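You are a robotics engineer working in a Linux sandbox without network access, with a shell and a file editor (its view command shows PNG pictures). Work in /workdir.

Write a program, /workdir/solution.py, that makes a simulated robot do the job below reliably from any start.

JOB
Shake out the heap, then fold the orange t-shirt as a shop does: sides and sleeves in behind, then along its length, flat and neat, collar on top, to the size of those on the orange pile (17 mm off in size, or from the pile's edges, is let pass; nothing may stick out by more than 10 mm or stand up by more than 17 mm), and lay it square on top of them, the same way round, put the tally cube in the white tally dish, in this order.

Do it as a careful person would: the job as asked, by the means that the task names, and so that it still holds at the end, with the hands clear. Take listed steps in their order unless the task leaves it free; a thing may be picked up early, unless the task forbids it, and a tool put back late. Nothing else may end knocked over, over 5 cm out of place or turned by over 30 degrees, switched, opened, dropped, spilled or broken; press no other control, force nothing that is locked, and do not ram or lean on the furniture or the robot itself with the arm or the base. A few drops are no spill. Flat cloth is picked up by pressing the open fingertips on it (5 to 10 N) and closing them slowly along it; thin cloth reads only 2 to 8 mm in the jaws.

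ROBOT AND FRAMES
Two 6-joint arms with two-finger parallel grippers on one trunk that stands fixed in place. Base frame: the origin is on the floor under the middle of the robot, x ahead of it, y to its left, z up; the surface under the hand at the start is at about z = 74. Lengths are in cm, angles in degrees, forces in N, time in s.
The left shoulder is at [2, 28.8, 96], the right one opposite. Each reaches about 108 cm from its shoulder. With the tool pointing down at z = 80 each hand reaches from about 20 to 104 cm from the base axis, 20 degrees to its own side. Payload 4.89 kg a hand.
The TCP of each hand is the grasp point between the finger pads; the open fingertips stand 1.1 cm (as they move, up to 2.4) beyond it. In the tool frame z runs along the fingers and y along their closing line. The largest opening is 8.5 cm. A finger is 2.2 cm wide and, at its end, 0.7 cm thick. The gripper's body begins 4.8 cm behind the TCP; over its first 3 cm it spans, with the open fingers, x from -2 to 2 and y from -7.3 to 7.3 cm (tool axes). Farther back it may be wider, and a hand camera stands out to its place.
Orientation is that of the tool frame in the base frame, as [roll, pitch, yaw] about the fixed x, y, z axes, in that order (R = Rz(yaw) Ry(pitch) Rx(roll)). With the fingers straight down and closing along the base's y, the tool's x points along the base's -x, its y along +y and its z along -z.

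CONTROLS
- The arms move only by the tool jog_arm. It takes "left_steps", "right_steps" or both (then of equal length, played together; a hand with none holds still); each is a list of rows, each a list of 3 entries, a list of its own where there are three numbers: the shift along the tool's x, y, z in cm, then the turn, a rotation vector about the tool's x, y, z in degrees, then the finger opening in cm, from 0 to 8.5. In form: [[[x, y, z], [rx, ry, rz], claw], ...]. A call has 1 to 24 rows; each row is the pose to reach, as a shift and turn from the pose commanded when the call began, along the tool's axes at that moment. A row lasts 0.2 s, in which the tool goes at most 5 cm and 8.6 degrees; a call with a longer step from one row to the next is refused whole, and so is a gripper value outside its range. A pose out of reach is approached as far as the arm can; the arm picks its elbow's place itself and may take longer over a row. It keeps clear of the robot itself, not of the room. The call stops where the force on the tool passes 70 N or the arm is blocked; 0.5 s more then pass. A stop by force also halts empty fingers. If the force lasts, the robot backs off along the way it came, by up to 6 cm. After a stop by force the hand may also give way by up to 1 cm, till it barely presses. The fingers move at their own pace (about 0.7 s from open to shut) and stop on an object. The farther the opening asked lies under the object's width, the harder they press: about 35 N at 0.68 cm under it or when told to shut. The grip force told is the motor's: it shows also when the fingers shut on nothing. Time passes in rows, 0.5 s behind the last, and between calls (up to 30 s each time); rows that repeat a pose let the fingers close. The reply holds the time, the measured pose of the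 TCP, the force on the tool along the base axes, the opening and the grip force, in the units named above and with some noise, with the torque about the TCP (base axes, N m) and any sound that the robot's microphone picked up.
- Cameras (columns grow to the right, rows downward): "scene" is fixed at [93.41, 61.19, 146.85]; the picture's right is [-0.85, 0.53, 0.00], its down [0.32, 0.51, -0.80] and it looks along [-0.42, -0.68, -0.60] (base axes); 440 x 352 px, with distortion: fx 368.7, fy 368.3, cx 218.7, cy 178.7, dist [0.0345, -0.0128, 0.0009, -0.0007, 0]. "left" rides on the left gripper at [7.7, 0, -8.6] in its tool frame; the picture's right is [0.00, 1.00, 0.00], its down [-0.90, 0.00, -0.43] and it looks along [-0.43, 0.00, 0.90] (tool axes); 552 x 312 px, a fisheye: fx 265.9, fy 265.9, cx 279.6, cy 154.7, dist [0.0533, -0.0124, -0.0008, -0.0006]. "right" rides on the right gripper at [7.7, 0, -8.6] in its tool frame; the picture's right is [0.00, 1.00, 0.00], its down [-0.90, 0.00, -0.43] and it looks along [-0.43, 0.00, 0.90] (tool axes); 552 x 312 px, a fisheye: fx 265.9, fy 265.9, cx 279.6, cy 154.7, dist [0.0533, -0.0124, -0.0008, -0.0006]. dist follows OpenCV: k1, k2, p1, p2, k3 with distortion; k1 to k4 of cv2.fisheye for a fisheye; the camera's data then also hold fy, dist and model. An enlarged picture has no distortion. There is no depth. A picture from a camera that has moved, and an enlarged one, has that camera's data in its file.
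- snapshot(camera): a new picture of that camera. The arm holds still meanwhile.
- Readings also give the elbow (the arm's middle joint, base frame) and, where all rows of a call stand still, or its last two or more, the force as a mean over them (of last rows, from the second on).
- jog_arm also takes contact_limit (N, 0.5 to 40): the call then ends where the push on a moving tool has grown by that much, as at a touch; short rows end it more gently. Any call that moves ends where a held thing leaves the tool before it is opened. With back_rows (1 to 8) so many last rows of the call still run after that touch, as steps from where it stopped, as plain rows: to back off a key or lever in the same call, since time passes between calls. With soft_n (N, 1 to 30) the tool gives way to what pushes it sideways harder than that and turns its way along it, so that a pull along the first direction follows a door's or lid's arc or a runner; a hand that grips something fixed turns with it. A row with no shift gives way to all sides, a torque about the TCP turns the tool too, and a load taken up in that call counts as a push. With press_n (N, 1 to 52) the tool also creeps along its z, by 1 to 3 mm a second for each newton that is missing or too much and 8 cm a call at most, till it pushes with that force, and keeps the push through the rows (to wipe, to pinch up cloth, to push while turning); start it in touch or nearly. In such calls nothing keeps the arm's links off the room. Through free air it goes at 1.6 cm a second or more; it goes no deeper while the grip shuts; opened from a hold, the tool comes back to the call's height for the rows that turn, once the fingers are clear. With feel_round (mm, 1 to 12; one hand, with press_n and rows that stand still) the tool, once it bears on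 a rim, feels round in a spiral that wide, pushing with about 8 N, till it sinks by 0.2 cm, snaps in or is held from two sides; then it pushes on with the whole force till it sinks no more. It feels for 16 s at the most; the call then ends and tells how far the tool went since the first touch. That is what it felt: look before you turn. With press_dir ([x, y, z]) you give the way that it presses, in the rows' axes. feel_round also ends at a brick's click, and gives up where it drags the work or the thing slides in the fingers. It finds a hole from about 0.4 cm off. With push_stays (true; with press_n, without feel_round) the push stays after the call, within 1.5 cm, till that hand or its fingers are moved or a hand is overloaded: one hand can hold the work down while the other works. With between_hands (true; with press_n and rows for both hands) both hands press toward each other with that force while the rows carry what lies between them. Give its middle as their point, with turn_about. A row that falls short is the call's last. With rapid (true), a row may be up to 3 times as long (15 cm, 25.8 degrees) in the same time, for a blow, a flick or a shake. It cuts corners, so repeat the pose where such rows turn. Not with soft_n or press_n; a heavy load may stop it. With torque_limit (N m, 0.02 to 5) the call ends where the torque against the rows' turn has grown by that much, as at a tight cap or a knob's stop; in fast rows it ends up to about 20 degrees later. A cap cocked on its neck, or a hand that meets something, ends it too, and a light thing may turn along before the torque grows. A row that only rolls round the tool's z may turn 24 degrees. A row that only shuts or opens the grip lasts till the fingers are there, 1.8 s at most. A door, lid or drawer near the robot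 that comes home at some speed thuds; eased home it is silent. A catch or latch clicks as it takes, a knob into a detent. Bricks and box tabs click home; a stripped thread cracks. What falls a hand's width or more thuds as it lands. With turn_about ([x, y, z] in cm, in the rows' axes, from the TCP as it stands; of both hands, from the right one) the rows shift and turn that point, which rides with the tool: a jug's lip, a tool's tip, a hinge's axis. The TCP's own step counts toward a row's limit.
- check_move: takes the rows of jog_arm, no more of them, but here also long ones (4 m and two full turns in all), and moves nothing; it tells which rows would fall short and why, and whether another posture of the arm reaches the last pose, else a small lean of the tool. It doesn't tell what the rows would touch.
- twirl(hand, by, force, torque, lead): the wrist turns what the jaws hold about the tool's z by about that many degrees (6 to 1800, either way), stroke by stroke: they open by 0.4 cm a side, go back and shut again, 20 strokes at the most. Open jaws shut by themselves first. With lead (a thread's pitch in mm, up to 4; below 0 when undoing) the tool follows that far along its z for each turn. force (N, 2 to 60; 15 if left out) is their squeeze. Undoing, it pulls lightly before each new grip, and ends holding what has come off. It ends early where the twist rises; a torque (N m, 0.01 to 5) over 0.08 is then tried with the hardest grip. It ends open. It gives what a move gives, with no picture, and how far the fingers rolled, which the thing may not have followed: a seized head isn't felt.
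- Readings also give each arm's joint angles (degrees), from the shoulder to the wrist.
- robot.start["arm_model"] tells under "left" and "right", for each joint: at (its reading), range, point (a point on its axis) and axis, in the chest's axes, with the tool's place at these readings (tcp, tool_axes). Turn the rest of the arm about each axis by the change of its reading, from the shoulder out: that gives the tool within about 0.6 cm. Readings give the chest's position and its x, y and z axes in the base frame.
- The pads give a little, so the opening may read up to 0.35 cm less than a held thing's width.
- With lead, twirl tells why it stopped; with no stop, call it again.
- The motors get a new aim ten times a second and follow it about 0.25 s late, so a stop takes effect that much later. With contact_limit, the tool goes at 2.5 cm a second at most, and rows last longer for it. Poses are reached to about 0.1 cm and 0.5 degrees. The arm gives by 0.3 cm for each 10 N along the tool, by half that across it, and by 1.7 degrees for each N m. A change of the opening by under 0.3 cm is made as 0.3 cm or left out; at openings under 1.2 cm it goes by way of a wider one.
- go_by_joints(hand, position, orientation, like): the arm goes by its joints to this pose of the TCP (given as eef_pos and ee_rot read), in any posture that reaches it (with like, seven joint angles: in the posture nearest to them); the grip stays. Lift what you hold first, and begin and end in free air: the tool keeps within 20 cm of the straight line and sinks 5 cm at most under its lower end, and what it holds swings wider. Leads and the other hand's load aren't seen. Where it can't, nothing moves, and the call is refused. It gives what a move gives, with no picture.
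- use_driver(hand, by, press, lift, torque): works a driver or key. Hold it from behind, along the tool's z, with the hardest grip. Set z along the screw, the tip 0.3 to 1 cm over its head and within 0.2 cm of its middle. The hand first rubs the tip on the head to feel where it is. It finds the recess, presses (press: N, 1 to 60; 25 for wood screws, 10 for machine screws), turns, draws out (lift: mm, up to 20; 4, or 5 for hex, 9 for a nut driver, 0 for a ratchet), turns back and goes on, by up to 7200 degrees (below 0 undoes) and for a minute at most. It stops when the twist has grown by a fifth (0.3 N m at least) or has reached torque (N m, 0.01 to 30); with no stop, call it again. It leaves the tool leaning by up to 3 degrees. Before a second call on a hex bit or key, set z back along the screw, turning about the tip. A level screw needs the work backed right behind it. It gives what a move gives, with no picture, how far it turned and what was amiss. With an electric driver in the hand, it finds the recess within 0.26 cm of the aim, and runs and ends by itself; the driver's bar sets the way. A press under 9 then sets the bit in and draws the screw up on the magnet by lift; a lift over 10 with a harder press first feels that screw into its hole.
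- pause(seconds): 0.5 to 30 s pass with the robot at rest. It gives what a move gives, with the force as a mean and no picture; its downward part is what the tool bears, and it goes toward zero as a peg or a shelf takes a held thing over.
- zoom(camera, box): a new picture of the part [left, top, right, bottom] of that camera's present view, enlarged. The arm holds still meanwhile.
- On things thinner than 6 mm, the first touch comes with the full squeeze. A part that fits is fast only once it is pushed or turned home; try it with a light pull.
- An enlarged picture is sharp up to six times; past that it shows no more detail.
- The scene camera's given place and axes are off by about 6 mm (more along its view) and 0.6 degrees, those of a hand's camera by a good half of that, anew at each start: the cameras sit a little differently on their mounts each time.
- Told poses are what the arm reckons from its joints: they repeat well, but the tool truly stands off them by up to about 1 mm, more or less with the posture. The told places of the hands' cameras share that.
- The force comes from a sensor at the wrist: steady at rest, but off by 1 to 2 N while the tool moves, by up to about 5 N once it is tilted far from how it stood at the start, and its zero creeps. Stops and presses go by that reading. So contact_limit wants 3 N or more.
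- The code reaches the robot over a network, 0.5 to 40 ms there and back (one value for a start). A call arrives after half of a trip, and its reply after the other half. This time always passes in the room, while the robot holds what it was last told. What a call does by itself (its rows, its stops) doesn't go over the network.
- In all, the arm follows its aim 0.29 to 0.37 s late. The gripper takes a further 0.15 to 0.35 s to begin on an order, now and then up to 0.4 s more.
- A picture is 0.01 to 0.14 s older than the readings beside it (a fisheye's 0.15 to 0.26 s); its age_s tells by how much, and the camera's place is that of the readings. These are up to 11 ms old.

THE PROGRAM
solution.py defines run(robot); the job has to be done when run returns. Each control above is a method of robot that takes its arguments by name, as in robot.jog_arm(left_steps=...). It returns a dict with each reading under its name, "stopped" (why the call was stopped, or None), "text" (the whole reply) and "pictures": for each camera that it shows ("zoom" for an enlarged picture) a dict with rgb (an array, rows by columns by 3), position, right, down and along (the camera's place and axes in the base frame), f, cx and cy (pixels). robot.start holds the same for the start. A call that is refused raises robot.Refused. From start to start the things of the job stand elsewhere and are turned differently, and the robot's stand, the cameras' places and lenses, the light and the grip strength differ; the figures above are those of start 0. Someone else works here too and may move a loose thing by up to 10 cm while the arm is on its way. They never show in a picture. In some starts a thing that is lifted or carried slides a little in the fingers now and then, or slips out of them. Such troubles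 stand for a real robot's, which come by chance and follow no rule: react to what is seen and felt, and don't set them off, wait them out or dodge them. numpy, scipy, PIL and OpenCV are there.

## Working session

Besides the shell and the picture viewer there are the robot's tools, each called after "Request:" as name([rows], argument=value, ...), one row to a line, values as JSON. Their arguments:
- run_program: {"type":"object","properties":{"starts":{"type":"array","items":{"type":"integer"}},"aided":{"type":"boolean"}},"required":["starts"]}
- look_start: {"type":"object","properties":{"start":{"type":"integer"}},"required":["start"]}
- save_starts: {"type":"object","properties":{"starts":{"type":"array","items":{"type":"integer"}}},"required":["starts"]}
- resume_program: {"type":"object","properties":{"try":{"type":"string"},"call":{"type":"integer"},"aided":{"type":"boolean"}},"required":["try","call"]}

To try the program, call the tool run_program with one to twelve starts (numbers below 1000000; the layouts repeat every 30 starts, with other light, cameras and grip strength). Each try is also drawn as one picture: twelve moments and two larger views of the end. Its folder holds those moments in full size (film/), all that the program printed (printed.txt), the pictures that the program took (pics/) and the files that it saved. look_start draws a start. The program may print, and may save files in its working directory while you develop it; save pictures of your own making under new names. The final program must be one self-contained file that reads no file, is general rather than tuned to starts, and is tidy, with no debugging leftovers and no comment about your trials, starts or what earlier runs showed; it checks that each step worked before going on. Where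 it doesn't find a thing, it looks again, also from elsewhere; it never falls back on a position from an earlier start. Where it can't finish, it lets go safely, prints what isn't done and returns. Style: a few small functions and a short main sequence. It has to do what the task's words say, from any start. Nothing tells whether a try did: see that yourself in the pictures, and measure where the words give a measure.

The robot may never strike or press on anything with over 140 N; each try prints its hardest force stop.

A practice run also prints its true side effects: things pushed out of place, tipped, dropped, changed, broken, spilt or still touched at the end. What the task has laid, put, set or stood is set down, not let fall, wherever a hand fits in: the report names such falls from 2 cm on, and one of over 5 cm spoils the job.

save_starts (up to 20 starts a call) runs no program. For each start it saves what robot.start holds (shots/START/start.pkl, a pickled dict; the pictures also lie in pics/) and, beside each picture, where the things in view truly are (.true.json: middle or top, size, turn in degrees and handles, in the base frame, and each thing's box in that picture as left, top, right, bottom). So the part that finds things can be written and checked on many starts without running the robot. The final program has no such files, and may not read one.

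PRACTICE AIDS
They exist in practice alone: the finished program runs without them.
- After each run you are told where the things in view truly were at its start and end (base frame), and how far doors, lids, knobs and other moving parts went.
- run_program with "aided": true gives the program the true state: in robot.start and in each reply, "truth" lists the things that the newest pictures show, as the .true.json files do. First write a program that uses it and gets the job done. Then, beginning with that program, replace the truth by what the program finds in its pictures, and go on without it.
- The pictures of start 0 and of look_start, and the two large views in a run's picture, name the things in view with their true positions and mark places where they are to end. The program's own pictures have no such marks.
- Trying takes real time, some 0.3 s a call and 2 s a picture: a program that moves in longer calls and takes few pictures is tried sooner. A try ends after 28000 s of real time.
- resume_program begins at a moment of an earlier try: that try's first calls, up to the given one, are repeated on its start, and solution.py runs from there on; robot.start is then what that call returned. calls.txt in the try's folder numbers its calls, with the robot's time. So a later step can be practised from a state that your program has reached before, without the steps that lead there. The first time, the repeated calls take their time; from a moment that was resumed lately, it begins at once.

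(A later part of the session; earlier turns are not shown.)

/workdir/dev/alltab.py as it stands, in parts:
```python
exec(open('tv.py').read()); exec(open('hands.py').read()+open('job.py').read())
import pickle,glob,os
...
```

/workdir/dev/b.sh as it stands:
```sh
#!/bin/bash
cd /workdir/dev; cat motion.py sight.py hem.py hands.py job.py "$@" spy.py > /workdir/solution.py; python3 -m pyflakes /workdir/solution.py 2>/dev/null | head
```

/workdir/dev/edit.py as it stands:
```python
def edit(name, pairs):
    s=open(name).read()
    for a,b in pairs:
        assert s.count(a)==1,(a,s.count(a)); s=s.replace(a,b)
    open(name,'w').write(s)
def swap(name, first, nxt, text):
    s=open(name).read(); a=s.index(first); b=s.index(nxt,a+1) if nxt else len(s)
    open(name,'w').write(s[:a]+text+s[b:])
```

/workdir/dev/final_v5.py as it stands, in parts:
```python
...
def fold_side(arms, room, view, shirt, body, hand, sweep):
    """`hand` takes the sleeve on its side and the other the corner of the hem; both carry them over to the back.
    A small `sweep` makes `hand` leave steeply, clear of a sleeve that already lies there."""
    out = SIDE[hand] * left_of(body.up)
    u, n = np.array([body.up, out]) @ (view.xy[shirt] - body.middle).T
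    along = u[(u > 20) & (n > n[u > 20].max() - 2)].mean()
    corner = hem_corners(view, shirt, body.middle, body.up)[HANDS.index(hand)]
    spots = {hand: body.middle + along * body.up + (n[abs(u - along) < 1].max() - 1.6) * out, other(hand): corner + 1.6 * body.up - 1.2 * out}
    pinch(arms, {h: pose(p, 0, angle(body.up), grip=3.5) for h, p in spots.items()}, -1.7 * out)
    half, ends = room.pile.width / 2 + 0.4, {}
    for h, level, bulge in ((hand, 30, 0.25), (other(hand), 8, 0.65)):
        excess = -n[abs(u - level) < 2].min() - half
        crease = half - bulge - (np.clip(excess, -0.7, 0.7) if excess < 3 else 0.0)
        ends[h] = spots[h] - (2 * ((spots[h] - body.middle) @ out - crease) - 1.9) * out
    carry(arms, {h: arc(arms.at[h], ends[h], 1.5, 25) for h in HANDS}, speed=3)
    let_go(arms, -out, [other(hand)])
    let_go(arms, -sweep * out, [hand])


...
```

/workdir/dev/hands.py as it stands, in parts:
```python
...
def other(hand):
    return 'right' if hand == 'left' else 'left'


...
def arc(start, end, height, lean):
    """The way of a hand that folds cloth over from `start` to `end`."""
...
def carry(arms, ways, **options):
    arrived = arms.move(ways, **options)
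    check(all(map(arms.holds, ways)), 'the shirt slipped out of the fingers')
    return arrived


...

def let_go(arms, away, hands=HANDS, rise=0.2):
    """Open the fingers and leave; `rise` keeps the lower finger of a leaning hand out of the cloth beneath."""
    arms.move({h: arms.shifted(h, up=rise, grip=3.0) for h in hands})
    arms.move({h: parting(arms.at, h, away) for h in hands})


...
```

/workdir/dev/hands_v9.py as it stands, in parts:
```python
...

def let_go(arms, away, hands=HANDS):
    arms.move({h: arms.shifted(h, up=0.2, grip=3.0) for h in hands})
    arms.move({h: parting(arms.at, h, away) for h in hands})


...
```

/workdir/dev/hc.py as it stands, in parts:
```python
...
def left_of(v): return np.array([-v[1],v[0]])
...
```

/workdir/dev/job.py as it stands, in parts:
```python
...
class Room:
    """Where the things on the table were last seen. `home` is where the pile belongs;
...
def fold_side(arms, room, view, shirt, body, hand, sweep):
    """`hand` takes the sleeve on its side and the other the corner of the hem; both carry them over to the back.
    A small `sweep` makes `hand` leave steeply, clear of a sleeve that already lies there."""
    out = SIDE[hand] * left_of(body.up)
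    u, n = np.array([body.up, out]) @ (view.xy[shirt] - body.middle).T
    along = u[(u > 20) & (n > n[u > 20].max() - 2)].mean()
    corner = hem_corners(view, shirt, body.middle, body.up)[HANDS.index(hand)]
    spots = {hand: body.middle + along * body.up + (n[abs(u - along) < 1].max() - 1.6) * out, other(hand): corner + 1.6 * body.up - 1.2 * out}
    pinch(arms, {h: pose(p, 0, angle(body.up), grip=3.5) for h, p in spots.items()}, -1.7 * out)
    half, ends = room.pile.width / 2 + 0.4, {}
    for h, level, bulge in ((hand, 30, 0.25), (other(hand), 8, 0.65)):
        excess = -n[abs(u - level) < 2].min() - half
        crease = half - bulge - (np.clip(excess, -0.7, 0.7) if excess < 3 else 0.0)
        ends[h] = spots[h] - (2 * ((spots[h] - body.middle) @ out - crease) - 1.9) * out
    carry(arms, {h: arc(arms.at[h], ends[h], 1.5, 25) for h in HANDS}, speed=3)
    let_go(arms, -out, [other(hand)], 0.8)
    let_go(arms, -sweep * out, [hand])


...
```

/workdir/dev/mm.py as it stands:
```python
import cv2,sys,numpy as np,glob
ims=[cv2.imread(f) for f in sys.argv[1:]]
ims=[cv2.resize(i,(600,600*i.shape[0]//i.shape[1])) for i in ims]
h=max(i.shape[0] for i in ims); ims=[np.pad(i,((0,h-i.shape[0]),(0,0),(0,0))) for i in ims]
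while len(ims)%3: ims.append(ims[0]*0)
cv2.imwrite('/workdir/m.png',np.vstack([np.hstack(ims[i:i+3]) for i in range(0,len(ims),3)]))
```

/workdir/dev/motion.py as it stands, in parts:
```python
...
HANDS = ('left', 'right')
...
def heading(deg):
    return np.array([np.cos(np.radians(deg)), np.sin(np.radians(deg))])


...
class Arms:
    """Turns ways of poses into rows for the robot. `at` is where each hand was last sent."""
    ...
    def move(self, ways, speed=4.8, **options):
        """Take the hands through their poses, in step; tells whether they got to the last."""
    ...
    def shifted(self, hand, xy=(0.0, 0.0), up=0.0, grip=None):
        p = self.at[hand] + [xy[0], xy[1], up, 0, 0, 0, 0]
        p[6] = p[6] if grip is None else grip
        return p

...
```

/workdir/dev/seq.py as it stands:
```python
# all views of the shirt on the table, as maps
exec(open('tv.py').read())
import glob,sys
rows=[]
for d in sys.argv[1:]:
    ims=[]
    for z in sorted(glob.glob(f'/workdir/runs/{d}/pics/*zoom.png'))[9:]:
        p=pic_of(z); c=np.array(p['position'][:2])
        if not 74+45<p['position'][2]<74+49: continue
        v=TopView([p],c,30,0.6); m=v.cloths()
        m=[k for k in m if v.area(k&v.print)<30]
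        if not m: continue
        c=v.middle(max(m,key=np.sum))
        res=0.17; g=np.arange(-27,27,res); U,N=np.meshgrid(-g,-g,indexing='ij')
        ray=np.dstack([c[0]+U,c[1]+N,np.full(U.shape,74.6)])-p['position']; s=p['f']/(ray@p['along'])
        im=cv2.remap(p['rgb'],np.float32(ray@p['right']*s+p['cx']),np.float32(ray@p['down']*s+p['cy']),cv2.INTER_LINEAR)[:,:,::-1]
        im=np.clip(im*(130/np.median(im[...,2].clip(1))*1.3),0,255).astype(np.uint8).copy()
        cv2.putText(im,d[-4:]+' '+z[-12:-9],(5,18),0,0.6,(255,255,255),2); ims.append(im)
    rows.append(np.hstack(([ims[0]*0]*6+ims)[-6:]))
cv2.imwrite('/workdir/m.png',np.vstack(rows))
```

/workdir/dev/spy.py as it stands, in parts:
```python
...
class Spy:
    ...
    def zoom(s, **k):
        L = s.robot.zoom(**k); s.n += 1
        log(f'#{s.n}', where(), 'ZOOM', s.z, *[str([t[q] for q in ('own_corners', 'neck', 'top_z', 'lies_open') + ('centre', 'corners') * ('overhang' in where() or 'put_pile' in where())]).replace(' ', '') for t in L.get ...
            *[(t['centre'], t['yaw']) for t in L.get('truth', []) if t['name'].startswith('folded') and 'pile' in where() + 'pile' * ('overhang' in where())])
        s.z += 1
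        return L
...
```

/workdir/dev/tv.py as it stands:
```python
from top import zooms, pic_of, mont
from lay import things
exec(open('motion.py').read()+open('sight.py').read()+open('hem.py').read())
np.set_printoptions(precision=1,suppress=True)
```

```bash
cd /workdir/dev; cp final_v6.py ../solution.py; cat ../runs/060_start2069/log.txt; python3 mm.py $(ls ../runs/060_start2069/pics/*zoom.png | tail -7) $(ls ../runs/060_start2069/pics/*scene.png | tail -1)
```

```text
[ 560] [41.21, 9.58, 1.52, 6.02, 2.5, -24.67, 0.0] [67.26, 16.45, 1.39, 6.22, 5.42, -22.22, 0.0]
[ 562] #1  ZOOM 0
[ 565] #2  ZOOM 1
[ 576] #3  t 134.2 l [41.2, 9.6, 2.3, 6.0, 2.5, -24.7] F[-0.3, -1.0, -1.0] w3.04 
[ 579] #4  ZOOM 2
[ 587] #5  t 135.6 l [37.4, 12.7, 9.3, 6.1, 2.9, -24.9] F[-0.4, -0.9, -0.9] w3.04 
[ 589] #6  ZOOM 3
[ 599] #7  t 137.3 r [67.3, 16.5, 1.6, 6.2, 5.4, -22.2] F[-0.3, 0.5, -0.2] w3.04 
[ 601] #8  ZOOM 4
[ 608] #9  t 138.8 r [70.6, 18.3, 8.6, 6.2, 12.2, -16.2] F[0.0, 0.2, 0.0] w3.04 
[ 610] #10  ZOOM 5
[ 612] #11  ZOOM 6
```

View /workdir/m.png

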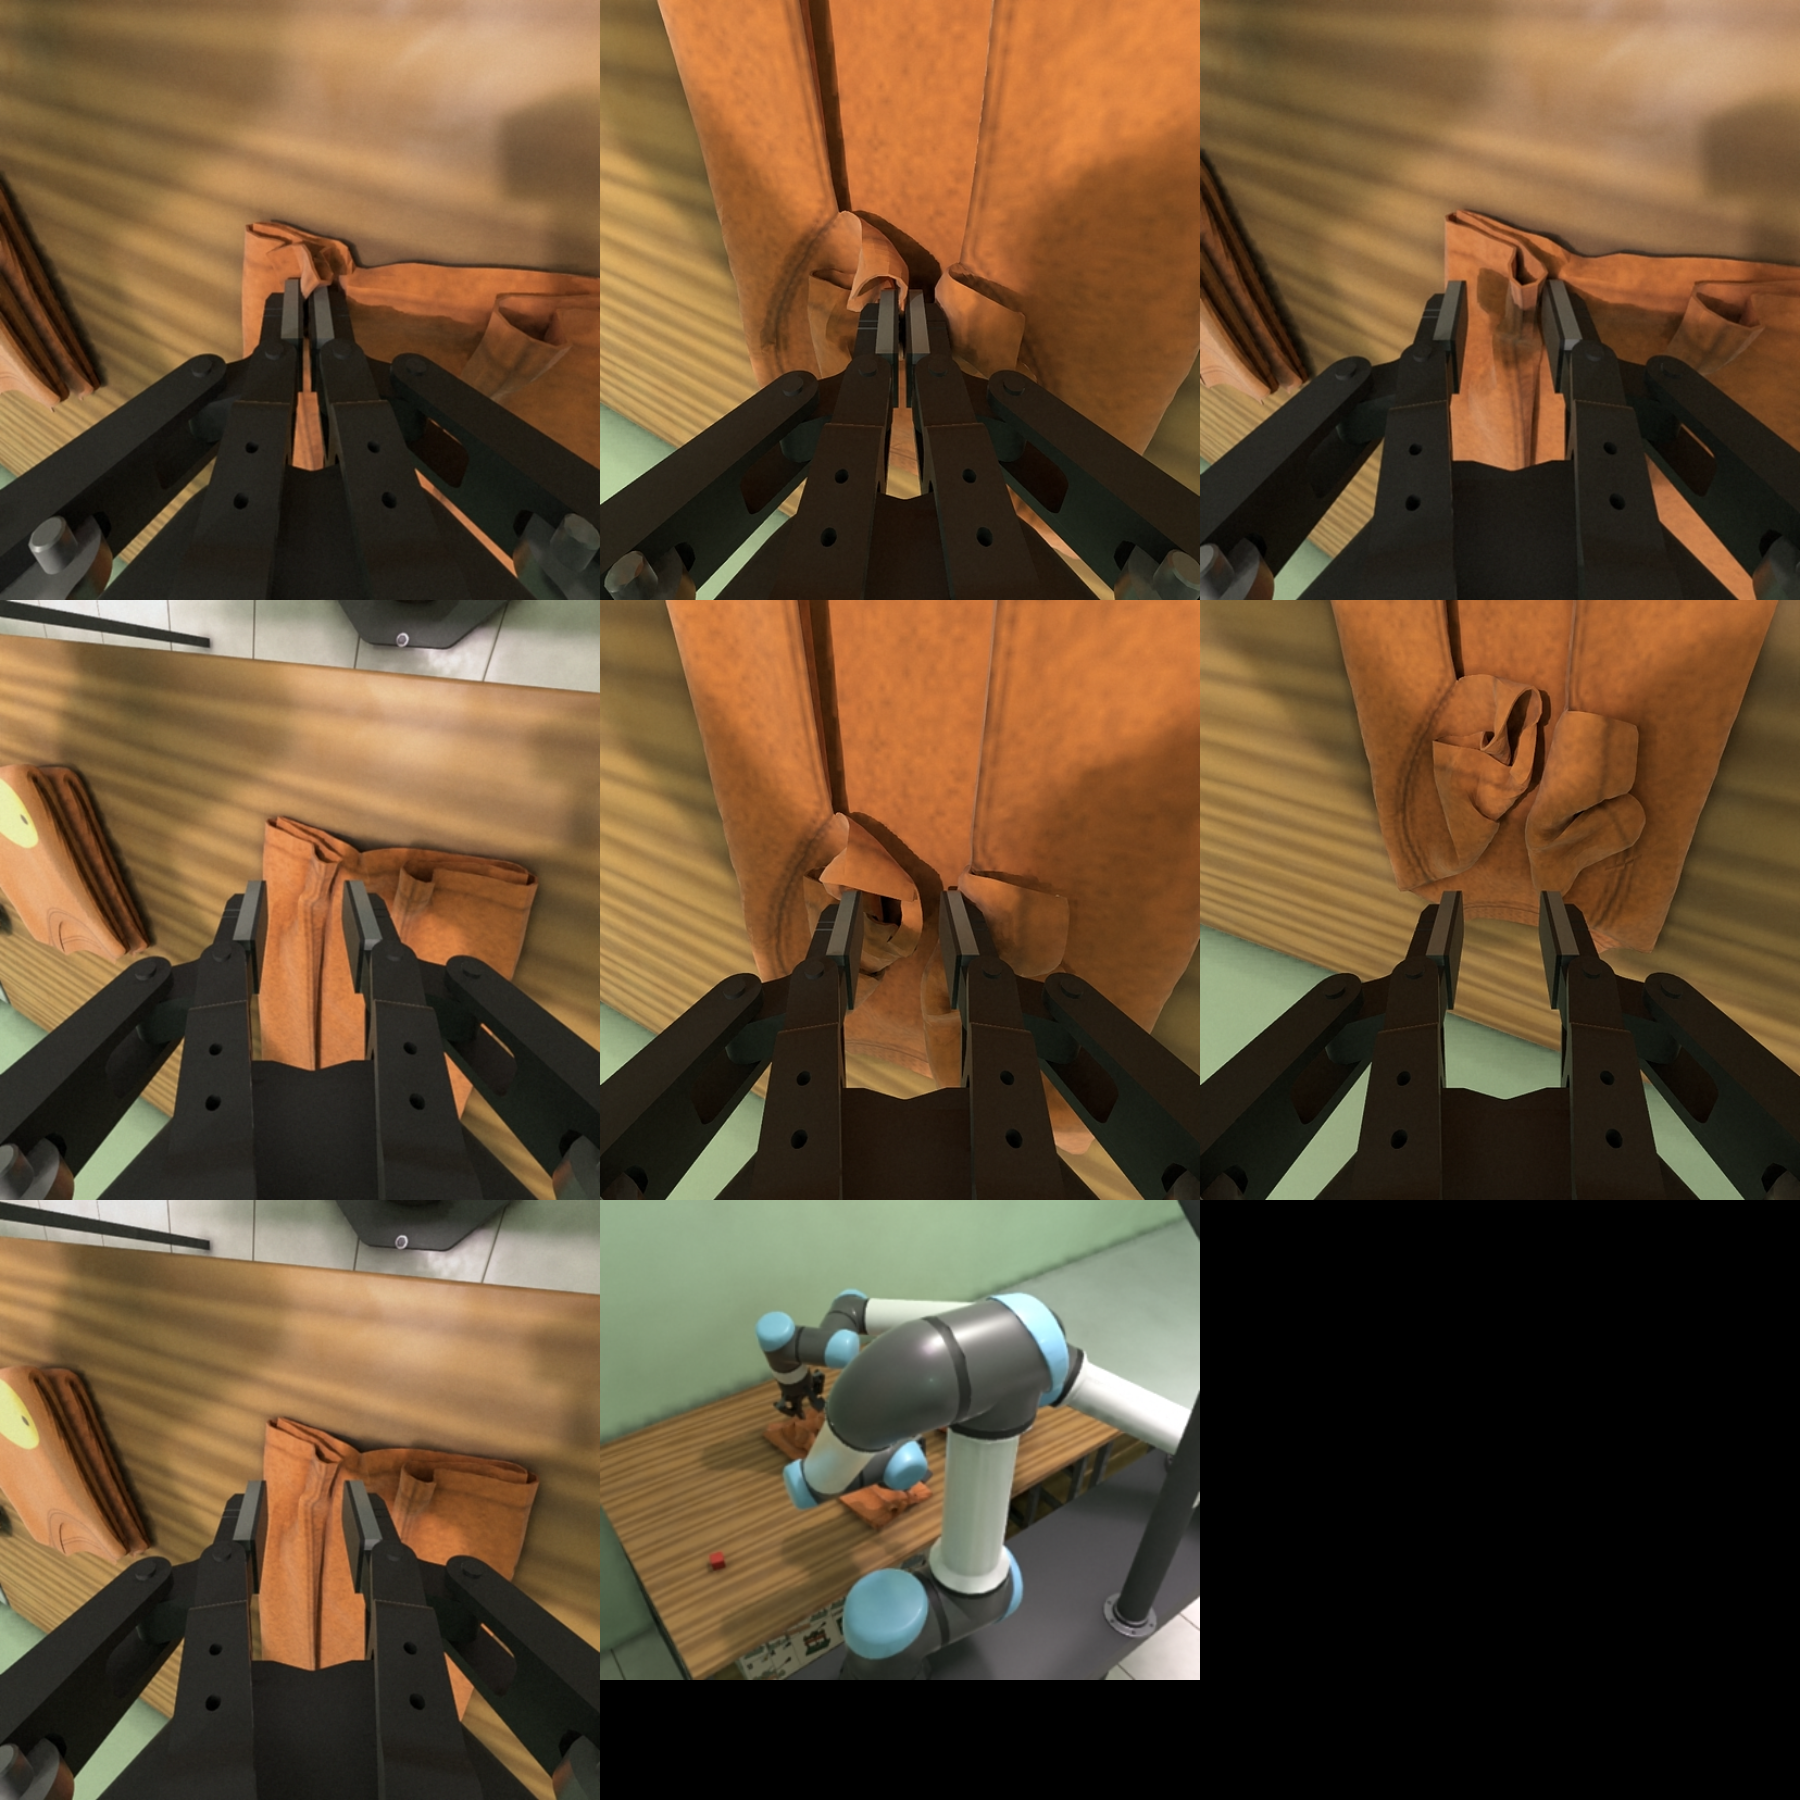

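```bash
cd /workdir/dev; cat > e17.py <<'E'

SPIED = ()
def run(robot):
    arms = Arms(robot.robot); room = Room(arms)
    for h in HANDS: arms.at[h][6] = 0
    up = heading(arms.at['left'][3]); out = -left_of(up)
    let_go(arms, -out, ['left'], 0.8)
    let_go(arms, -0.35 * out, ['right'])
    near = lambda h: robot.zoom(camera=h, box=[100, 50, 460, 312])
    near('left'); near('right')
E
./b.sh e17.py
```

```text
(no output)
```

Request:
resume_program(try="059_start2069", call=59)

```text
start 2069: the program ran to its end; ended at 139 s after 6 calls; force stops 0; side effects: none; picture: runs/061_start2069/film.png
truly, at the start (base frame, cm): orange t-shirt middle [58.8, 20.2, 77.2], its own corners (two of the hem, then the upper outer ends) [[66.2, 17.3, 74.1], [59.3, 19.6, 74.1], [58.5, 31.2, 74.1], [60.6, 10.9, 74.1]], the middle of its top edge [52.2, 25.7, 74.5], 20% lying open; tally cube middle [48.8, 52.4, 75.2], turned 76.0 degrees; white tally dish top [66.9, -44.2, 74.3], turned 18.0 degrees; folded orange t-shirt middle [51.1, -19.3, 77.1], turned -69.0 degrees; folded orange t-shirt middle [52.0, -18.4, 75.0], turned -72.0 degrees; white tally dish middle [66.9, -44.2, 75.7], turned 18.0 degrees
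truly, at the end (base frame, cm): orange t-shirt middle [60.8, 16.2, 74.8], its own corners (two of the hem, then the upper outer ends) [[39.4, 11.6, 76.9], [38.8, 16.6, 76.6], [70.0, 23.2, 76.4], [67.9, 13.5, 76.2]], the middle of its top edge [80.4, 18.8, 74.2], 52% lying open; tally cube middle [48.8, 52.4, 75.2], turned 76.0 degrees; white tally dish top [66.9, -44.2, 74.3], turned 18.0 degrees; folded orange t-shirt middle [52.0, -18.4, 75.0], turned -72.0 degrees; folded orange t-shirt middle [51.1, -19.3, 77.1], turned -69.0 degrees
```

```bash
cd /workdir/dev; cp final_v6.py ../solution.py; python3 mm.py $(ls ../runs/061_start2069/pics/*zoom.png | tail -2) ../runs/059_start2069/pics/084_zoom.png
```

```text
(no output)
```

View /workdir/m.png

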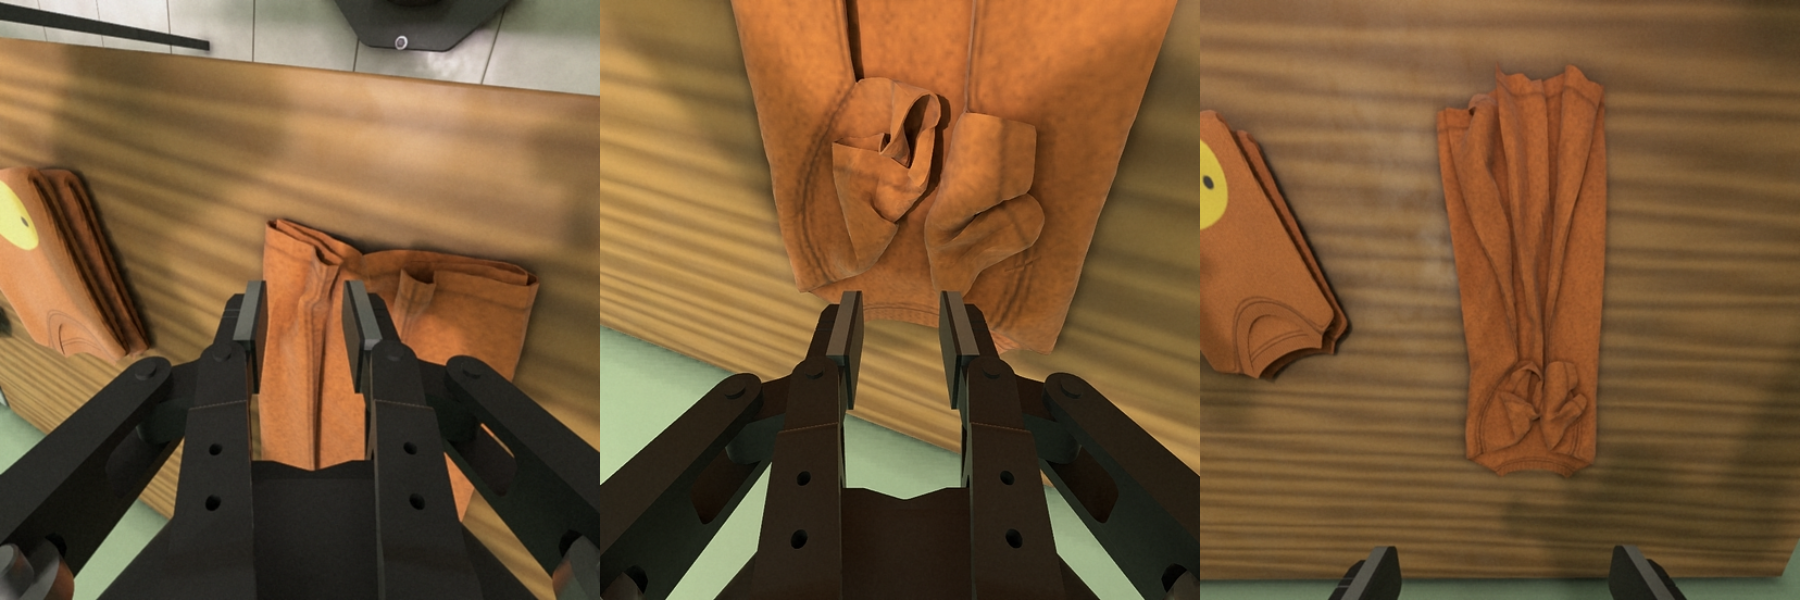

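```bash
cd /workdir/dev; cp hands.py hands_v10.py; cp job.py job_v10.py; cat > /tmp/e.py <<'E'
from edit import *
edit('hands.py', [('''def let_go(arms, away, hands=HANDS, rise=0.2):
    """Open the fingers and leave; `rise` keeps the lower finger of a leaning hand out of the cloth beneath."""
    arms.move({h: arms.shifted(h, up=rise, grip=3.0) for h in hands})''',
"""def let_go(arms, away, hands=HANDS):
    arms.move({h: arms.shifted(h, up=0.2, grip=3.0) for h in hands})""")])
edit('job.py', [("let_go(arms, -out, [other(hand)], 0.8)", "let_go(arms, -out, [other(hand)])"),
("""    A small `sweep` makes `hand` leave steeply, clear of a sleeve that already lies there.""",
 """    The corner is let go higher, since a hem may curl up; a small `sweep` makes `hand` leave clear of a sleeve that already lies there."""),
("""    half, ends = room.pile.width / 2 + 0.4, {}
    for h, level, bulge in ((hand, 30, 0.25), (other(hand), 8, 0.65)):""",
"""    half, ways = room.pile.width / 2 + 0.4, {}
    for h, level, bulge, height in ((hand, 30, 0.25, 1.5), (other(hand), 8, 0.65, 2.6)):"""),
("""        ends[h] = spots[h] - (2 * ((spots[h] - body.middle) @ out - crease) - 1.9) * out
    carry(arms, {h: arc(arms.at[h], ends[h], 1.5, 25) for h in HANDS}, speed=3)""",
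"""        end = spots[h] - (2 * ((spots[h] - body.middle) @ out - crease) - 1.9) * out
        ways[h] = arc(arms.at[h], end, height, 25)
    carry(arms, ways, speed=3)""")])
E
PYTHONPATH=. python3 /tmp/e.py; cat motion.py sight.py hem.py hands.py job.py > ../solution.py; cp ../solution.py final_v7.py; diff final_v6.py final_v7.py; python3 -c "import ast;ast.parse(open('/workdir/solution.py').read())"; grep -n "^def fold_side" -A20 ../solution.py
```

```text
479,481c479,480
< def let_go(arms, away, hands=HANDS, rise=0.2):
<     """Open the fingers and leave; `rise` keeps the lower finger of a leaning hand out of the cloth beneath."""
<     arms.move({h: arms.shifted(h, up=rise, grip=3.0) for h in hands})
---
> def let_go(arms, away, hands=HANDS):
>     arms.move({h: arms.shifted(h, up=0.2, grip=3.0) for h in hands})
778c777
<     A small `sweep` makes `hand` leave steeply, clear of a sleeve that already lies there."""
---
>     The corner is let go higher, since a hem may curl up; a small `sweep` makes `hand` leave clear of a sleeve that already lies there."""
785,786c784,785
<     half, ends = room.pile.width / 2 + 0.4, {}
<     for h, level, bulge in ((hand, 30, 0.25), (other(hand), 8, 0.65)):
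---
>     half, ways = room.pile.width / 2 + 0.4, {}
>     for h, level, bulge, height in ((hand, 30, 0.25, 1.5), (other(hand), 8, 0.65, 2.6)):
789,791c788,791
<         ends[h] = spots[h] - (2 * ((spots[h] - body.middle) @ out - crease) - 1.9) * out
<     carry(arms, {h: arc(arms.at[h], ends[h], 1.5, 25) for h in HANDS}, speed=3)
<     let_go(arms, -out, [other(hand)], 0.8)
---
>         end = spots[h] - (2 * ((spots[h] - body.middle) @ out - crease) - 1.9) * out
>         ways[h] = arc(arms.at[h], end, height, 25)
>     carry(arms, ways, speed=3)
>     let_go(arms, -out, [other(hand)])
775:def fold_side(arms, room, view, shirt, body, hand, sweep):
776-    """`hand` takes the sleeve on its side and the other the corner of the hem; both carry them over to the back.
777-    The corner is let go higher, since a hem may curl up; a small `sweep` makes `hand` leave clear of a sleeve that already lies there."""
778-    out = SIDE[hand] * left_of(body.up)
779-    u, n = np.array([body.up, out]) @ (view.xy[shirt] - body.middle).T
780-    along = u[(u > 20) & (n > n[u > 20].max() - 2)].mean()
781-    corner = hem_corners(view, shirt, body.middle, body.up)[HANDS.index(hand)]
782-    spots = {hand: body.middle + along * body.up + (n[abs(u - along) < 1].max() - 1.6) * out, other(hand): corner + 1.6 * body.up - 1.2 * out}
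783-    pinch(arms, {h: pose(p, 0, angle(body.up), grip=3.5) for h, p in spots.items()}, -1.7 * out)
784-    half, ways = room.pile.width / 2 + 0.4, {}
785-    for h, level, bulge, height in ((hand, 30, 0.25, 1.5), (other(hand), 8, 0.65, 2.6)):
786-        excess = -n[abs(u - level) < 2].min() - half
787-        crease = half - bulge - (np.clip(excess, -0.7, 0.7) if excess < 3 else 0.0)
788-        end = spots[h] - (2 * ((spots[h] - body.middle) @ out - crease) - 1.9) * out
789-        ways[h] = arc(arms.at[h], end, height, 25)
790-    carry(arms, ways, speed=3)
791-    let_go(arms, -out, [other(hand)])
792-    let_go(arms, -sweep * out, [hand])
793-
794-
795-def fold_length(arms, room, strip):
```

Request:
run_program(starts=[2070,2071,2072,2073,2074,2075,2076,2077,2078,2079,2083,2099])

```text
start 2070: the program ran to its end; ended at 326 s after 146 calls; force stops 0; side effects: none; picture: runs/062_start2070/film.png
truly, at the start (base frame, cm): orange t-shirt middle [58.0, -6.3, 77.2], its own corners (two of the hem, then the upper outer ends) [[65.9, -5.5, 74.1], [58.7, -6.7, 74.1], [52.6, 3.3, 74.1], [63.9, -13.7, 74.1]], the middle of its top edge [49.6, -4.5, 74.5], 21% lying open; tally cube middle [59.5, 24.7, 75.2], turned 75.0 degrees; white tally dish top [77.8, -71.4, 74.3], turned -6.0 degrees; folded orange t-shirt middle [64.3, -48.4, 77.1], turned -110.0 degrees; folded orange t-shirt middle [65.3, -48.1, 75.0], turned -112.0 degrees
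truly, at the end (base frame, cm): orange t-shirt middle [63.7, -48.4, 79.4], its own corners (two of the hem, then the upper outer ends) [[72.6, -46.6, 78.9], [69.2, -55.2, 78.5], [63.0, -53.3, 79.2], [67.9, -46.3, 78.7]], the middle of its top edge [74.6, -54.0, 77.7], 29% lying open; tally cube middle [77.7, -71.2, 75.9], turned 73.0 degrees; white tally dish top [77.8, -71.4, 74.3], turned -6.0 degrees; white tally dish middle [77.8, -71.4, 75.7], turned -6.0 degrees; folded orange t-shirt middle [64.1, -48.2, 77.1], turned -111.0 degrees; folded orange t-shirt middle [64.9, -48.2, 75.0], turned -113.0 degrees

start 2071: the program ran to its end; ended at 353 s after 163 calls; force stops 0; side effects: none; picture: runs/062_start2071/film.png
truly, at the start (base frame, cm): orange t-shirt middle [85.4, 5.0, 77.2], its own corners (two of the hem, then the upper outer ends) [[93.1, 3.0, 74.1], [86.0, 4.4, 74.1], [83.8, 15.9, 74.1], [88.3, -4.0, 74.1]], the middle of its top edge [78.2, 9.7, 74.5], 21% lying open; tally cube middle [70.9, 38.3, 75.2], turned 91.0 degrees; white tally dish top [96.4, -49.2, 74.3], turned 29.0 degrees; folded orange t-shirt middle [71.3, -33.9, 77.1], turned -107.0 degrees; folded orange t-shirt middle [72.3, -33.8, 75.0], turned -109.0 degrees
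truly, at the end (base frame, cm): orange t-shirt middle [69.6, -33.4, 79.4], its own corners (two of the hem, then the upper outer ends) [[79.8, -31.0, 78.7], [74.9, -41.1, 79.1], [68.8, -37.3, 79.8], [72.3, -30.2, 79.3]], the middle of its top edge [80.8, -37.9, 78.3], 29% lying open; tally cube middle [96.6, -49.1, 75.9], turned 90.0 degrees; white tally dish top [96.4, -49.2, 74.3], turned 29.0 degrees; white tally dish middle [96.4, -49.2, 75.7], turned 29.0 degrees; folded orange t-shirt middle [71.0, -33.7, 77.1], turned -108.0 degrees; folded orange t-shirt middle [71.8, -33.9, 75.0], turned -110.0 degrees

start 2072: the program ran to its end; ended at 387 s after 173 calls; force stops 0; side effects: none; picture: runs/062_start2072/film.png
truly, at the start (base frame, cm): orange t-shirt middle [71.8, 3.8, 77.2], its own corners (two of the hem, then the upper outer ends) [[79.7, 2.8, 74.1], [72.4, 3.3, 74.1], [68.8, 14.5, 74.1], [75.8, -4.7, 74.1]], the middle of its top edge [64.0, 7.6, 74.5], 20% lying open; tally cube middle [69.7, 40.2, 75.2], turned 109.0 degrees; white tally dish top [97.2, -49.0, 74.3], turned -6.0 degrees; folded orange t-shirt middle [73.2, -40.1, 77.1], turned -101.0 degrees; folded orange t-shirt middle [74.2, -40.3, 75.0], turned -103.0 degrees
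truly, at the end (base frame, cm): orange t-shirt middle [71.0, -39.9, 79.5], its own corners (two of the hem, then the upper outer ends) [[80.9, -37.4, 78.5], [77.9, -44.9, 78.6], [72.0, -46.1, 79.7], [72.5, -36.7, 80.1]], the middle of its top edge [82.9, -43.4, 78.3], 28% lying open; tally cube middle [97.5, -49.2, 75.9], turned 111.0 degrees; white tally dish top [97.2, -49.0, 74.3], turned -6.0 degrees; white tally dish middle [97.2, -49.0, 75.7], turned -6.0 degrees; folded orange t-shirt middle [72.9, -40.0, 77.1], turned -102.0 degrees; folded orange t-shirt middle [73.7, -40.5, 75.0], turned -104.0 degrees

start 2073: the program ran to its end; ended at 307 s after 142 calls; force stops 0; side effects: none; picture: runs/062_start2073/film.png
truly, at the start (base frame, cm): orange t-shirt middle [63.4, 9.8, 77.2], its own corners (two of the hem, then the upper outer ends) [[71.3, 10.5, 74.1], [64.1, 9.4, 74.1], [58.2, 19.5, 74.1], [69.1, 2.2, 74.1]], the middle of its top edge [55.0, 11.7, 74.5], 20% lying open; tally cube middle [62.5, 39.8, 75.2], turned 75.0 degrees; white tally dish top [87.1, -53.8, 74.3], turned 20.0 degrees; folded orange t-shirt middle [61.4, -40.3, 77.1], turned -85.0 degrees; folded orange t-shirt middle [62.6, -39.5, 75.0], turned -87.0 degrees
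truly, at the end (base frame, cm): orange t-shirt middle [60.1, -40.5, 79.5], its own corners (two of the hem, then the upper outer ends) [[67.8, -35.8, 78.7], [67.8, -43.7, 78.5], [63.0, -47.2, 79.8], [61.5, -37.1, 79.5]], the middle of its top edge [72.3, -40.3, 78.3], 28% lying open; tally cube middle [86.9, -53.6, 75.9], turned 75.0 degrees; white tally dish top [87.1, -53.8, 74.3], turned 20.0 degrees; white tally dish middle [87.1, -53.8, 75.7], turned 20.0 degrees; folded orange t-shirt middle [61.4, -40.3, 77.1], turned -85.0 degrees; folded orange t-shirt middle [62.6, -39.5, 75.0], turned -87.0 degrees

start 2074: the program ran to its end; ended at 345 s after 154 calls; force stops 0; side effects: none; picture: runs/062_start2074/film.png
truly, at the start (base frame, cm): orange t-shirt middle [63.0, -21.9, 77.2], its own corners (two of the hem, then the upper outer ends) [[70.7, -23.9, 74.1], [63.6, -22.4, 74.1], [61.5, -10.9, 74.1], [65.8, -30.9, 74.1]], the middle of its top edge [55.8, -17.1, 74.5], 21% lying open; tally cube middle [55.5, 13.4, 75.2], turned 95.0 degrees; white tally dish top [78.3, -78.9, 74.3], turned 1.0 degrees; folded orange t-shirt middle [61.9, -59.9, 77.1], turned -95.0 degrees; folded orange t-shirt middle [62.9, -60.1, 75.0], turned -98.0 degrees
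truly, at the end (base frame, cm): orange t-shirt middle [60.3, -59.6, 79.4], its own corners (two of the hem, then the upper outer ends) [[68.1, -57.1, 78.7], [67.5, -66.3, 78.8], [63.1, -64.7, 79.1], [63.7, -55.6, 79.5]], the middle of its top edge [72.6, -61.2, 78.3], 29% lying open; tally cube middle [78.2, -78.8, 75.9], turned 90.0 degrees; white tally dish top [78.3, -78.9, 74.3], turned 1.0 degrees; white tally dish middle [78.3, -78.9, 75.7], turned 1.0 degrees; folded orange t-shirt middle [61.5, -59.8, 77.1], turned -96.0 degrees; folded orange t-shirt middle [62.3, -60.3, 75.0], turned -98.0 degrees

start 2075: the program ran to its end; ended at 298 s after 142 calls; force stops 0; side effects: none; picture: runs/062_start2075/film.png
truly, at the start (base frame, cm): orange t-shirt middle [47.2, 6.9, 77.2], its own corners (two of the hem, then the upper outer ends) [[54.8, 9.0, 74.1], [47.9, 6.7, 74.1], [40.3, 15.6, 74.1], [54.1, 0.5, 74.1]], the middle of its top edge [38.6, 7.4, 74.5], 21% lying open; tally cube middle [44.9, 40.8, 75.2], turned 119.0 degrees; white tally dish top [71.8, -47.6, 74.3], turned -18.0 degrees; folded orange t-shirt middle [45.5, -32.0, 77.1], turned -79.0 degrees; folded orange t-shirt middle [46.6, -30.8, 75.0], turned -82.0 degrees
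truly, at the end (base frame, cm): orange t-shirt middle [43.4, -32.5, 79.5], its own corners (two of the hem, then the upper outer ends) [[50.0, -26.0, 78.6], [50.9, -35.0, 78.6], [47.2, -37.8, 79.7], [44.9, -29.3, 79.3]], the middle of its top edge [55.5, -31.3, 78.3], 29% lying open; tally cube middle [71.8, -47.7, 75.9], turned 117.0 degrees; white tally dish top [71.8, -47.6, 74.3], turned -18.0 degrees; white tally dish middle [71.8, -47.6, 75.7], turned -18.0 degrees; folded orange t-shirt middle [45.5, -32.0, 77.1], turned -79.0 degrees

start 2076: the program ran to its end; ended at 369 s after 171 calls; force stops 0; side effects: none; picture: runs/062_start2076/film.png
truly, at the start (base frame, cm): orange t-shirt middle [44.2, 8.8, 77.2], its own corners (two of the hem, then the upper outer ends) [[52.1, 9.0, 74.1], [44.8, 8.4, 74.1], [39.6, 18.8, 74.1], [49.4, 0.9, 74.1]], the middle of its top edge [35.9, 11.3, 74.5], 20% lying open; tally cube middle [34.6, 43.8, 75.2], turned 89.0 degrees; white tally dish top [59.1, -50.0, 74.3], turned -1.0 degrees; folded orange t-shirt middle [41.3, -29.3, 77.1], turned -70.0 degrees; folded orange t-shirt middle [42.2, -28.3, 75.0], turned -73.0 degrees; white tally dish middle [59.1, -50.0, 75.7], turned -1.0 degrees
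truly, at the end (base frame, cm): orange t-shirt middle [40.0, -30.1, 79.4], its own corners (two of the hem, then the upper outer ends) [[45.5, -19.3, 78.7], [47.5, -31.8, 78.7], [45.0, -35.3, 79.9], [41.6, -24.8, 79.1]], the middle of its top edge [52.5, -27.5, 77.8], 30% lying open; tally cube middle [58.9, -50.4, 75.9], turned 90.0 degrees; white tally dish top [59.1, -50.1, 74.3], turned -1.0 degrees; white tally dish middle [59.1, -50.1, 75.7], turned -1.0 degrees; folded orange t-shirt middle [40.7, -29.4, 77.1], turned -72.0 degrees; folded orange t-shirt middle [41.5, -28.7, 75.0], turned -74.0 degrees

start 2077: the program ran to its end; ended at 315 s after 142 calls; force stops 0; side effects: none; picture: runs/062_start2077/film.png
truly, at the start (base frame, cm): orange t-shirt middle [54.4, 17.3, 77.2], its own corners (two of the hem, then the upper outer ends) [[61.9, 14.8, 74.1], [54.9, 16.7, 74.1], [53.5, 28.4, 74.1], [56.6, 8.2, 74.1]], the middle of its top edge [47.5, 22.6, 74.5], 21% lying open; tally cube middle [40.0, 50.3, 75.2], turned 101.0 degrees; white tally dish top [66.4, -46.1, 74.3], turned 8.0 degrees; folded orange t-shirt middle [46.6, -26.0, 77.1], turned -98.0 degrees; folded orange t-shirt middle [47.6, -26.3, 75.0], turned -100.0 degrees
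truly, at the end (base frame, cm): orange t-shirt middle [45.0, -25.4, 79.5], its own corners (two of the hem, then the upper outer ends) [[54.3, -22.3, 78.9], [51.9, -31.0, 78.9], [46.4, -27.7, 79.7], [46.7, -21.4, 79.0]], the middle of its top edge [56.4, -26.9, 78.3], 28% lying open; tally cube middle [66.5, -46.1, 75.9], turned 100.0 degrees; white tally dish top [66.5, -46.1, 74.3], turned 8.0 degrees; white tally dish middle [66.5, -46.1, 75.7], turned 8.0 degrees; folded orange t-shirt middle [46.6, -26.0, 77.1], turned -98.0 degrees; folded orange t-shirt middle [47.6, -26.3, 75.0], turned -100.0 degrees

start 2078: the program ran to its end; ended at 365 s after 162 calls; force stops 0; side effects: none; picture: runs/062_start2078/film.png
truly, at the start (base frame, cm): orange t-shirt middle [67.3, 43.8, 77.2], its own corners (two of the hem, then the upper outer ends) [[75.1, 45.5, 74.1], [68.1, 43.6, 74.1], [61.0, 52.9, 74.1], [73.9, 37.1, 74.1]], the middle of its top edge [58.7, 44.8, 74.5], 21% lying open; tally cube middle [53.9, 70.8, 75.2], turned 94.0 degrees; white tally dish top [80.0, -14.7, 74.3], turned -29.0 degrees; folded orange t-shirt middle [56.6, 1.0, 77.1], turned -97.0 degrees; folded orange t-shirt middle [57.6, 0.6, 75.0], turned -99.0 degrees; white tally dish middle [80.0, -14.7, 75.7], turned -29.0 degrees
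truly, at the end (base frame, cm): orange t-shirt middle [55.2, 1.9, 79.5], its own corners (two of the hem, then the upper outer ends) [[63.7, 7.5, 78.6], [61.1, -4.1, 79.7], [57.4, -4.1, 79.9], [56.5, 4.6, 78.7]], the middle of its top edge [67.4, 0.6, 78.3], 29% lying open; tally cube middle [79.8, -15.0, 75.9], turned 90.0 degrees; white tally dish top [80.0, -14.7, 74.3], turned -29.0 degrees; white tally dish middle [80.0, -14.7, 75.7], turned -29.0 degrees; folded orange t-shirt middle [56.5, 1.3, 77.1], turned -93.0 degrees; folded orange t-shirt middle [57.3, 1.1, 75.0], turned -95.0 degrees

start 2079: the program ran to its end; ended at 380 s after 170 calls; force stops 0; side effects: none; picture: runs/062_start2079/film.png
truly, at the start (base frame, cm): orange t-shirt middle [60.3, 12.9, 77.2], its own corners (two of the hem, then the upper outer ends) [[68.2, 11.9, 74.1], [60.9, 12.4, 74.1], [57.4, 23.6, 74.1], [64.2, 4.3, 74.1]], the middle of its top edge [52.6, 16.8, 74.5], 21% lying open; tally cube middle [52.4, 50.4, 75.2], turned 69.0 degrees; white tally dish top [76.1, -46.5, 74.3], turned -3.0 degrees; folded orange t-shirt middle [57.3, -25.0, 77.1], turned -105.0 degrees; folded orange t-shirt middle [58.3, -24.9, 75.0], turned -108.0 degrees
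truly, at the end (base frame, cm): orange t-shirt middle [55.8, -23.9, 79.4], its own corners (two of the hem, then the upper outer ends) [[65.3, -21.3, 78.6], [61.8, -30.5, 78.6], [57.4, -30.1, 80.0], [57.0, -21.4, 79.3]], the middle of its top edge [67.5, -26.3, 78.3], 28% lying open; tally cube middle [75.9, -46.7, 75.9], turned 69.0 degrees; white tally dish top [76.1, -46.5, 74.3], turned -3.0 degrees; white tally dish middle [76.1, -46.5, 75.7], turned -3.0 degrees; folded orange t-shirt middle [57.3, -24.9, 77.1], turned -105.0 degrees; folded orange t-shirt middle [58.3, -24.9, 75.0], turned -108.0 degrees

start 2083: the program ran to its end; ended at 394 s after 176 calls; force stops 0; side effects: none; picture: runs/062_start2083/film.png
truly, at the start (base frame, cm): orange t-shirt middle [70.1, 59.1, 77.2], its own corners (two of the hem, then the upper outer ends) [[77.9, 57.6, 74.1], [70.7, 58.5, 74.1], [67.7, 69.8, 74.1], [73.6, 50.3, 74.1]], the middle of its top edge [62.5, 63.2, 74.5], 21% lying open; tally cube middle [64.1, 88.2, 75.2], turned 99.0 degrees; white tally dish top [84.1, -9.0, 74.3], turned 17.0 degrees; folded orange t-shirt middle [71.6, 12.3, 77.1], turned -90.0 degrees; folded orange t-shirt middle [72.6, 12.6, 75.0], turned -93.0 degrees
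truly, at the end (base frame, cm): orange t-shirt middle [70.7, 12.1, 79.5], its own corners (two of the hem, then the upper outer ends) [[79.0, 15.4, 78.9], [79.6, 7.8, 78.7], [72.0, 7.3, 79.3], [72.1, 16.1, 79.0]], the middle of its top edge [81.9, 12.6, 78.3], 27% lying open; tally cube middle [83.9, -9.0, 75.9], turned 99.0 degrees; white tally dish top [84.1, -9.0, 74.3], turned 17.0 degrees; white tally dish middle [84.1, -9.0, 75.7], turned 17.0 degrees; folded orange t-shirt middle [71.3, 12.0, 77.1], turned -90.0 degrees; folded orange t-shirt middle [72.1, 12.0, 75.0], turned -92.0 degrees

start 2099: the program ran to its end; ended at 353 s after 155 calls; force stops 0; side effects: none; picture: runs/062_start2099/film.png
truly, at the start (base frame, cm): orange t-shirt middle [58.8, 20.2, 77.2], its own corners (two of the hem, then the upper outer ends) [[66.2, 17.3, 74.1], [59.3, 19.6, 74.1], [58.5, 31.2, 74.1], [60.6, 10.9, 74.1]], the middle of its top edge [52.2, 25.7, 74.5], 20% lying open; tally cube middle [48.8, 52.4, 75.2], turned 76.0 degrees; white tally dish top [66.9, -44.2, 74.3], turned 18.0 degrees; folded orange t-shirt middle [51.1, -19.3, 77.1], turned -69.0 degrees; folded orange t-shirt middle [52.0, -18.4, 75.0], turned -72.0 degrees
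truly, at the end (base frame, cm): orange t-shirt middle [50.1, -19.3, 79.4], its own corners (two of the hem, then the upper outer ends) [[55.7, -10.8, 79.0], [59.4, -21.1, 79.0], [55.8, -23.1, 79.4], [49.3, -16.4, 78.9]], the middle of its top edge [60.9, -14.6, 78.4], 29% lying open; tally cube middle [67.0, -44.4, 75.9], turned 76.0 degrees; white tally dish top [66.9, -44.2, 74.3], turned 18.0 degrees; white tally dish middle [66.9, -44.2, 75.7], turned 18.0 degrees; folded orange t-shirt middle [51.1, -19.3, 77.1], turned -69.0 degrees; folded orange t-shirt middle [52.0, -18.4, 75.0], turned -72.0 degrees
```

```bash
cd /workdir/dev; tail -n 5 ../runs/062_*/printed.txt | grep -v '^$' | grep -v '==>' ; python3 st.py 062; python3 seq.py $(cd ../runs; ls -d 062_* | head -6); cp ../m.png ../m1.png; python3 seq.py $(cd ../runs; ls -d 062_* | tail -6); cp ../m.png ../m2.png; python3 un.py 062
```

```text
062_start2070 pile 21.4x17.4 strip 44.5x17.9 packet 21.7x18.0 out 0.2 turned 21.5x17.3 out 0.3 top 23.4x18.7 out 0.4  
062_start2071 pile 21.4x17.5 strip 44.0x17.7 packet 21.5x17.5 out 0.3 turned 21.0x17.3 out 0.3 top 23.3x18.5 out 0.5  
/workdir/runs/062_start2072 -
062_start2073 pile 21.7x17.7 strip 44.5x18.1 packet 21.6x17.5 out 0.4 turned 21.5x17.1 out 0.4 top 23.8x18.1 out 0.4  
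062_start2074 pile 21.8x17.8 strip 45.1x18.1 packet 22.5x17.7 out 0.2 turned 21.9x17.5 out 0.3 top 24.2x18.5 out 0.6  
062_start2075 pile 21.3x17.3 strip 43.8x17.6 packet 22.3x17.9 out 0.3 turned 22.0x17.9 out 0.3 top 23.3x18.5 out 0.7  
062_start2076 pile 21.0x17.1 strip 44.4x17.8 packet 22.7x17.9 out 0.4 turned 22.1x17.6 out 0.7 top 23.2x18.5 out 1.0  
062_start2077 pile 21.2x17.3 strip 44.2x18.2 packet 22.1x18.2 out 0.2 turned 21.5x17.9 out 0.2 top 23.2x18.3 out 0.6  
062_start2078 pile 21.3x17.4 strip 44.1x18.0 packet 22.0x17.7 out 0.5 turned 21.8x17.6 out 0.3 top 23.3x18.4 out 0.7  
062_start2079 pile 21.2x17.2 strip 44.2x17.7 packet 22.4x17.8 out 0.4 turned 21.7x17.5 out 0.6 top 23.2x18.3 out 0.9  
062_start2083 pile 20.9x17.1 strip 43.6x17.3 packet 21.1x17.4 out 0.3 turned 20.7x17.2 out 0.4 top 22.4x18.2 out 0.6  
062_start2099 pile 21.4x17.4 strip 44.1x18.0 packet 22.0x17.7 out 0.3 turned 21.4x17.4 out 0.5 top 23.2x18.7 out 0.6  
/062_start2070 size 23.4 x 18.7  off 0.6 -0.3  turn -3.1  u -11.1..12.7 n -10.4..9.2  out 0.4 tucks 0
/062_start2071 size 23.3 x 18.5  off -0.1 -0.1  turn -2.2  u -11.8..11.6 n -10.0..9.4  out 0.5 tucks 0
/062_start2072 size 23.5 x 17.6  off -0.4 -0.1  turn -2.5  u -12.4..11.4 n -9.5..9.1  out 0.4 tucks 0
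/062_start2073 size 23.8 x 18.1  off -0.1 -0.1  turn -1.4  u -12.1..11.9 n -9.7..9.2  out 0.5 tucks 0
/062_start2074 size 24.2 x 18.4  off 0.1 0.0  turn -1.3  u -12.0..12.2 n -9.8..9.4  out 0.6 tucks 0
/062_start2075 size 23.2 x 18.5  off -0.8 0.1  turn -0.2  u -12.4..11.1 n -9.8..9.7  out 0.7 tucks 0
/062_start2076 size 23.2 x 18.5  off 0.3 -0.3  turn -3.0  u -11.6..12.2 n -10.0..9.4  out 0.3 tucks 1
/062_start2077 size 23.2 x 18.3  off -0.2 0.2  turn 0.9  u -11.9..11.6 n -9.4..9.9  out 0.5 tucks 0
/062_start2078 size 23.2 x 18.4  off -0.1 0.3  turn 1.1  u -11.8..11.8 n -9.5..10.1  out 0.7 tucks 0
/062_start2079 size 23.4 x 18.1  off -0.3 0.7  turn 1.7  u -12.1..11.8 n -8.6..10.2  out 0.4 tucks 2
/062_start2083 size 22.4 x 18.3  off -0.0 -0.1  turn -0.5  u -11.2..11.5 n -9.8..9.5  out 0.6 tucks 0
/062_start2099 size 23.3 x 18.7  off 0.1 0.4  turn 2.8  u -11.7..12.1 n -9.3..10.3  out 0.4 tucks 1
```

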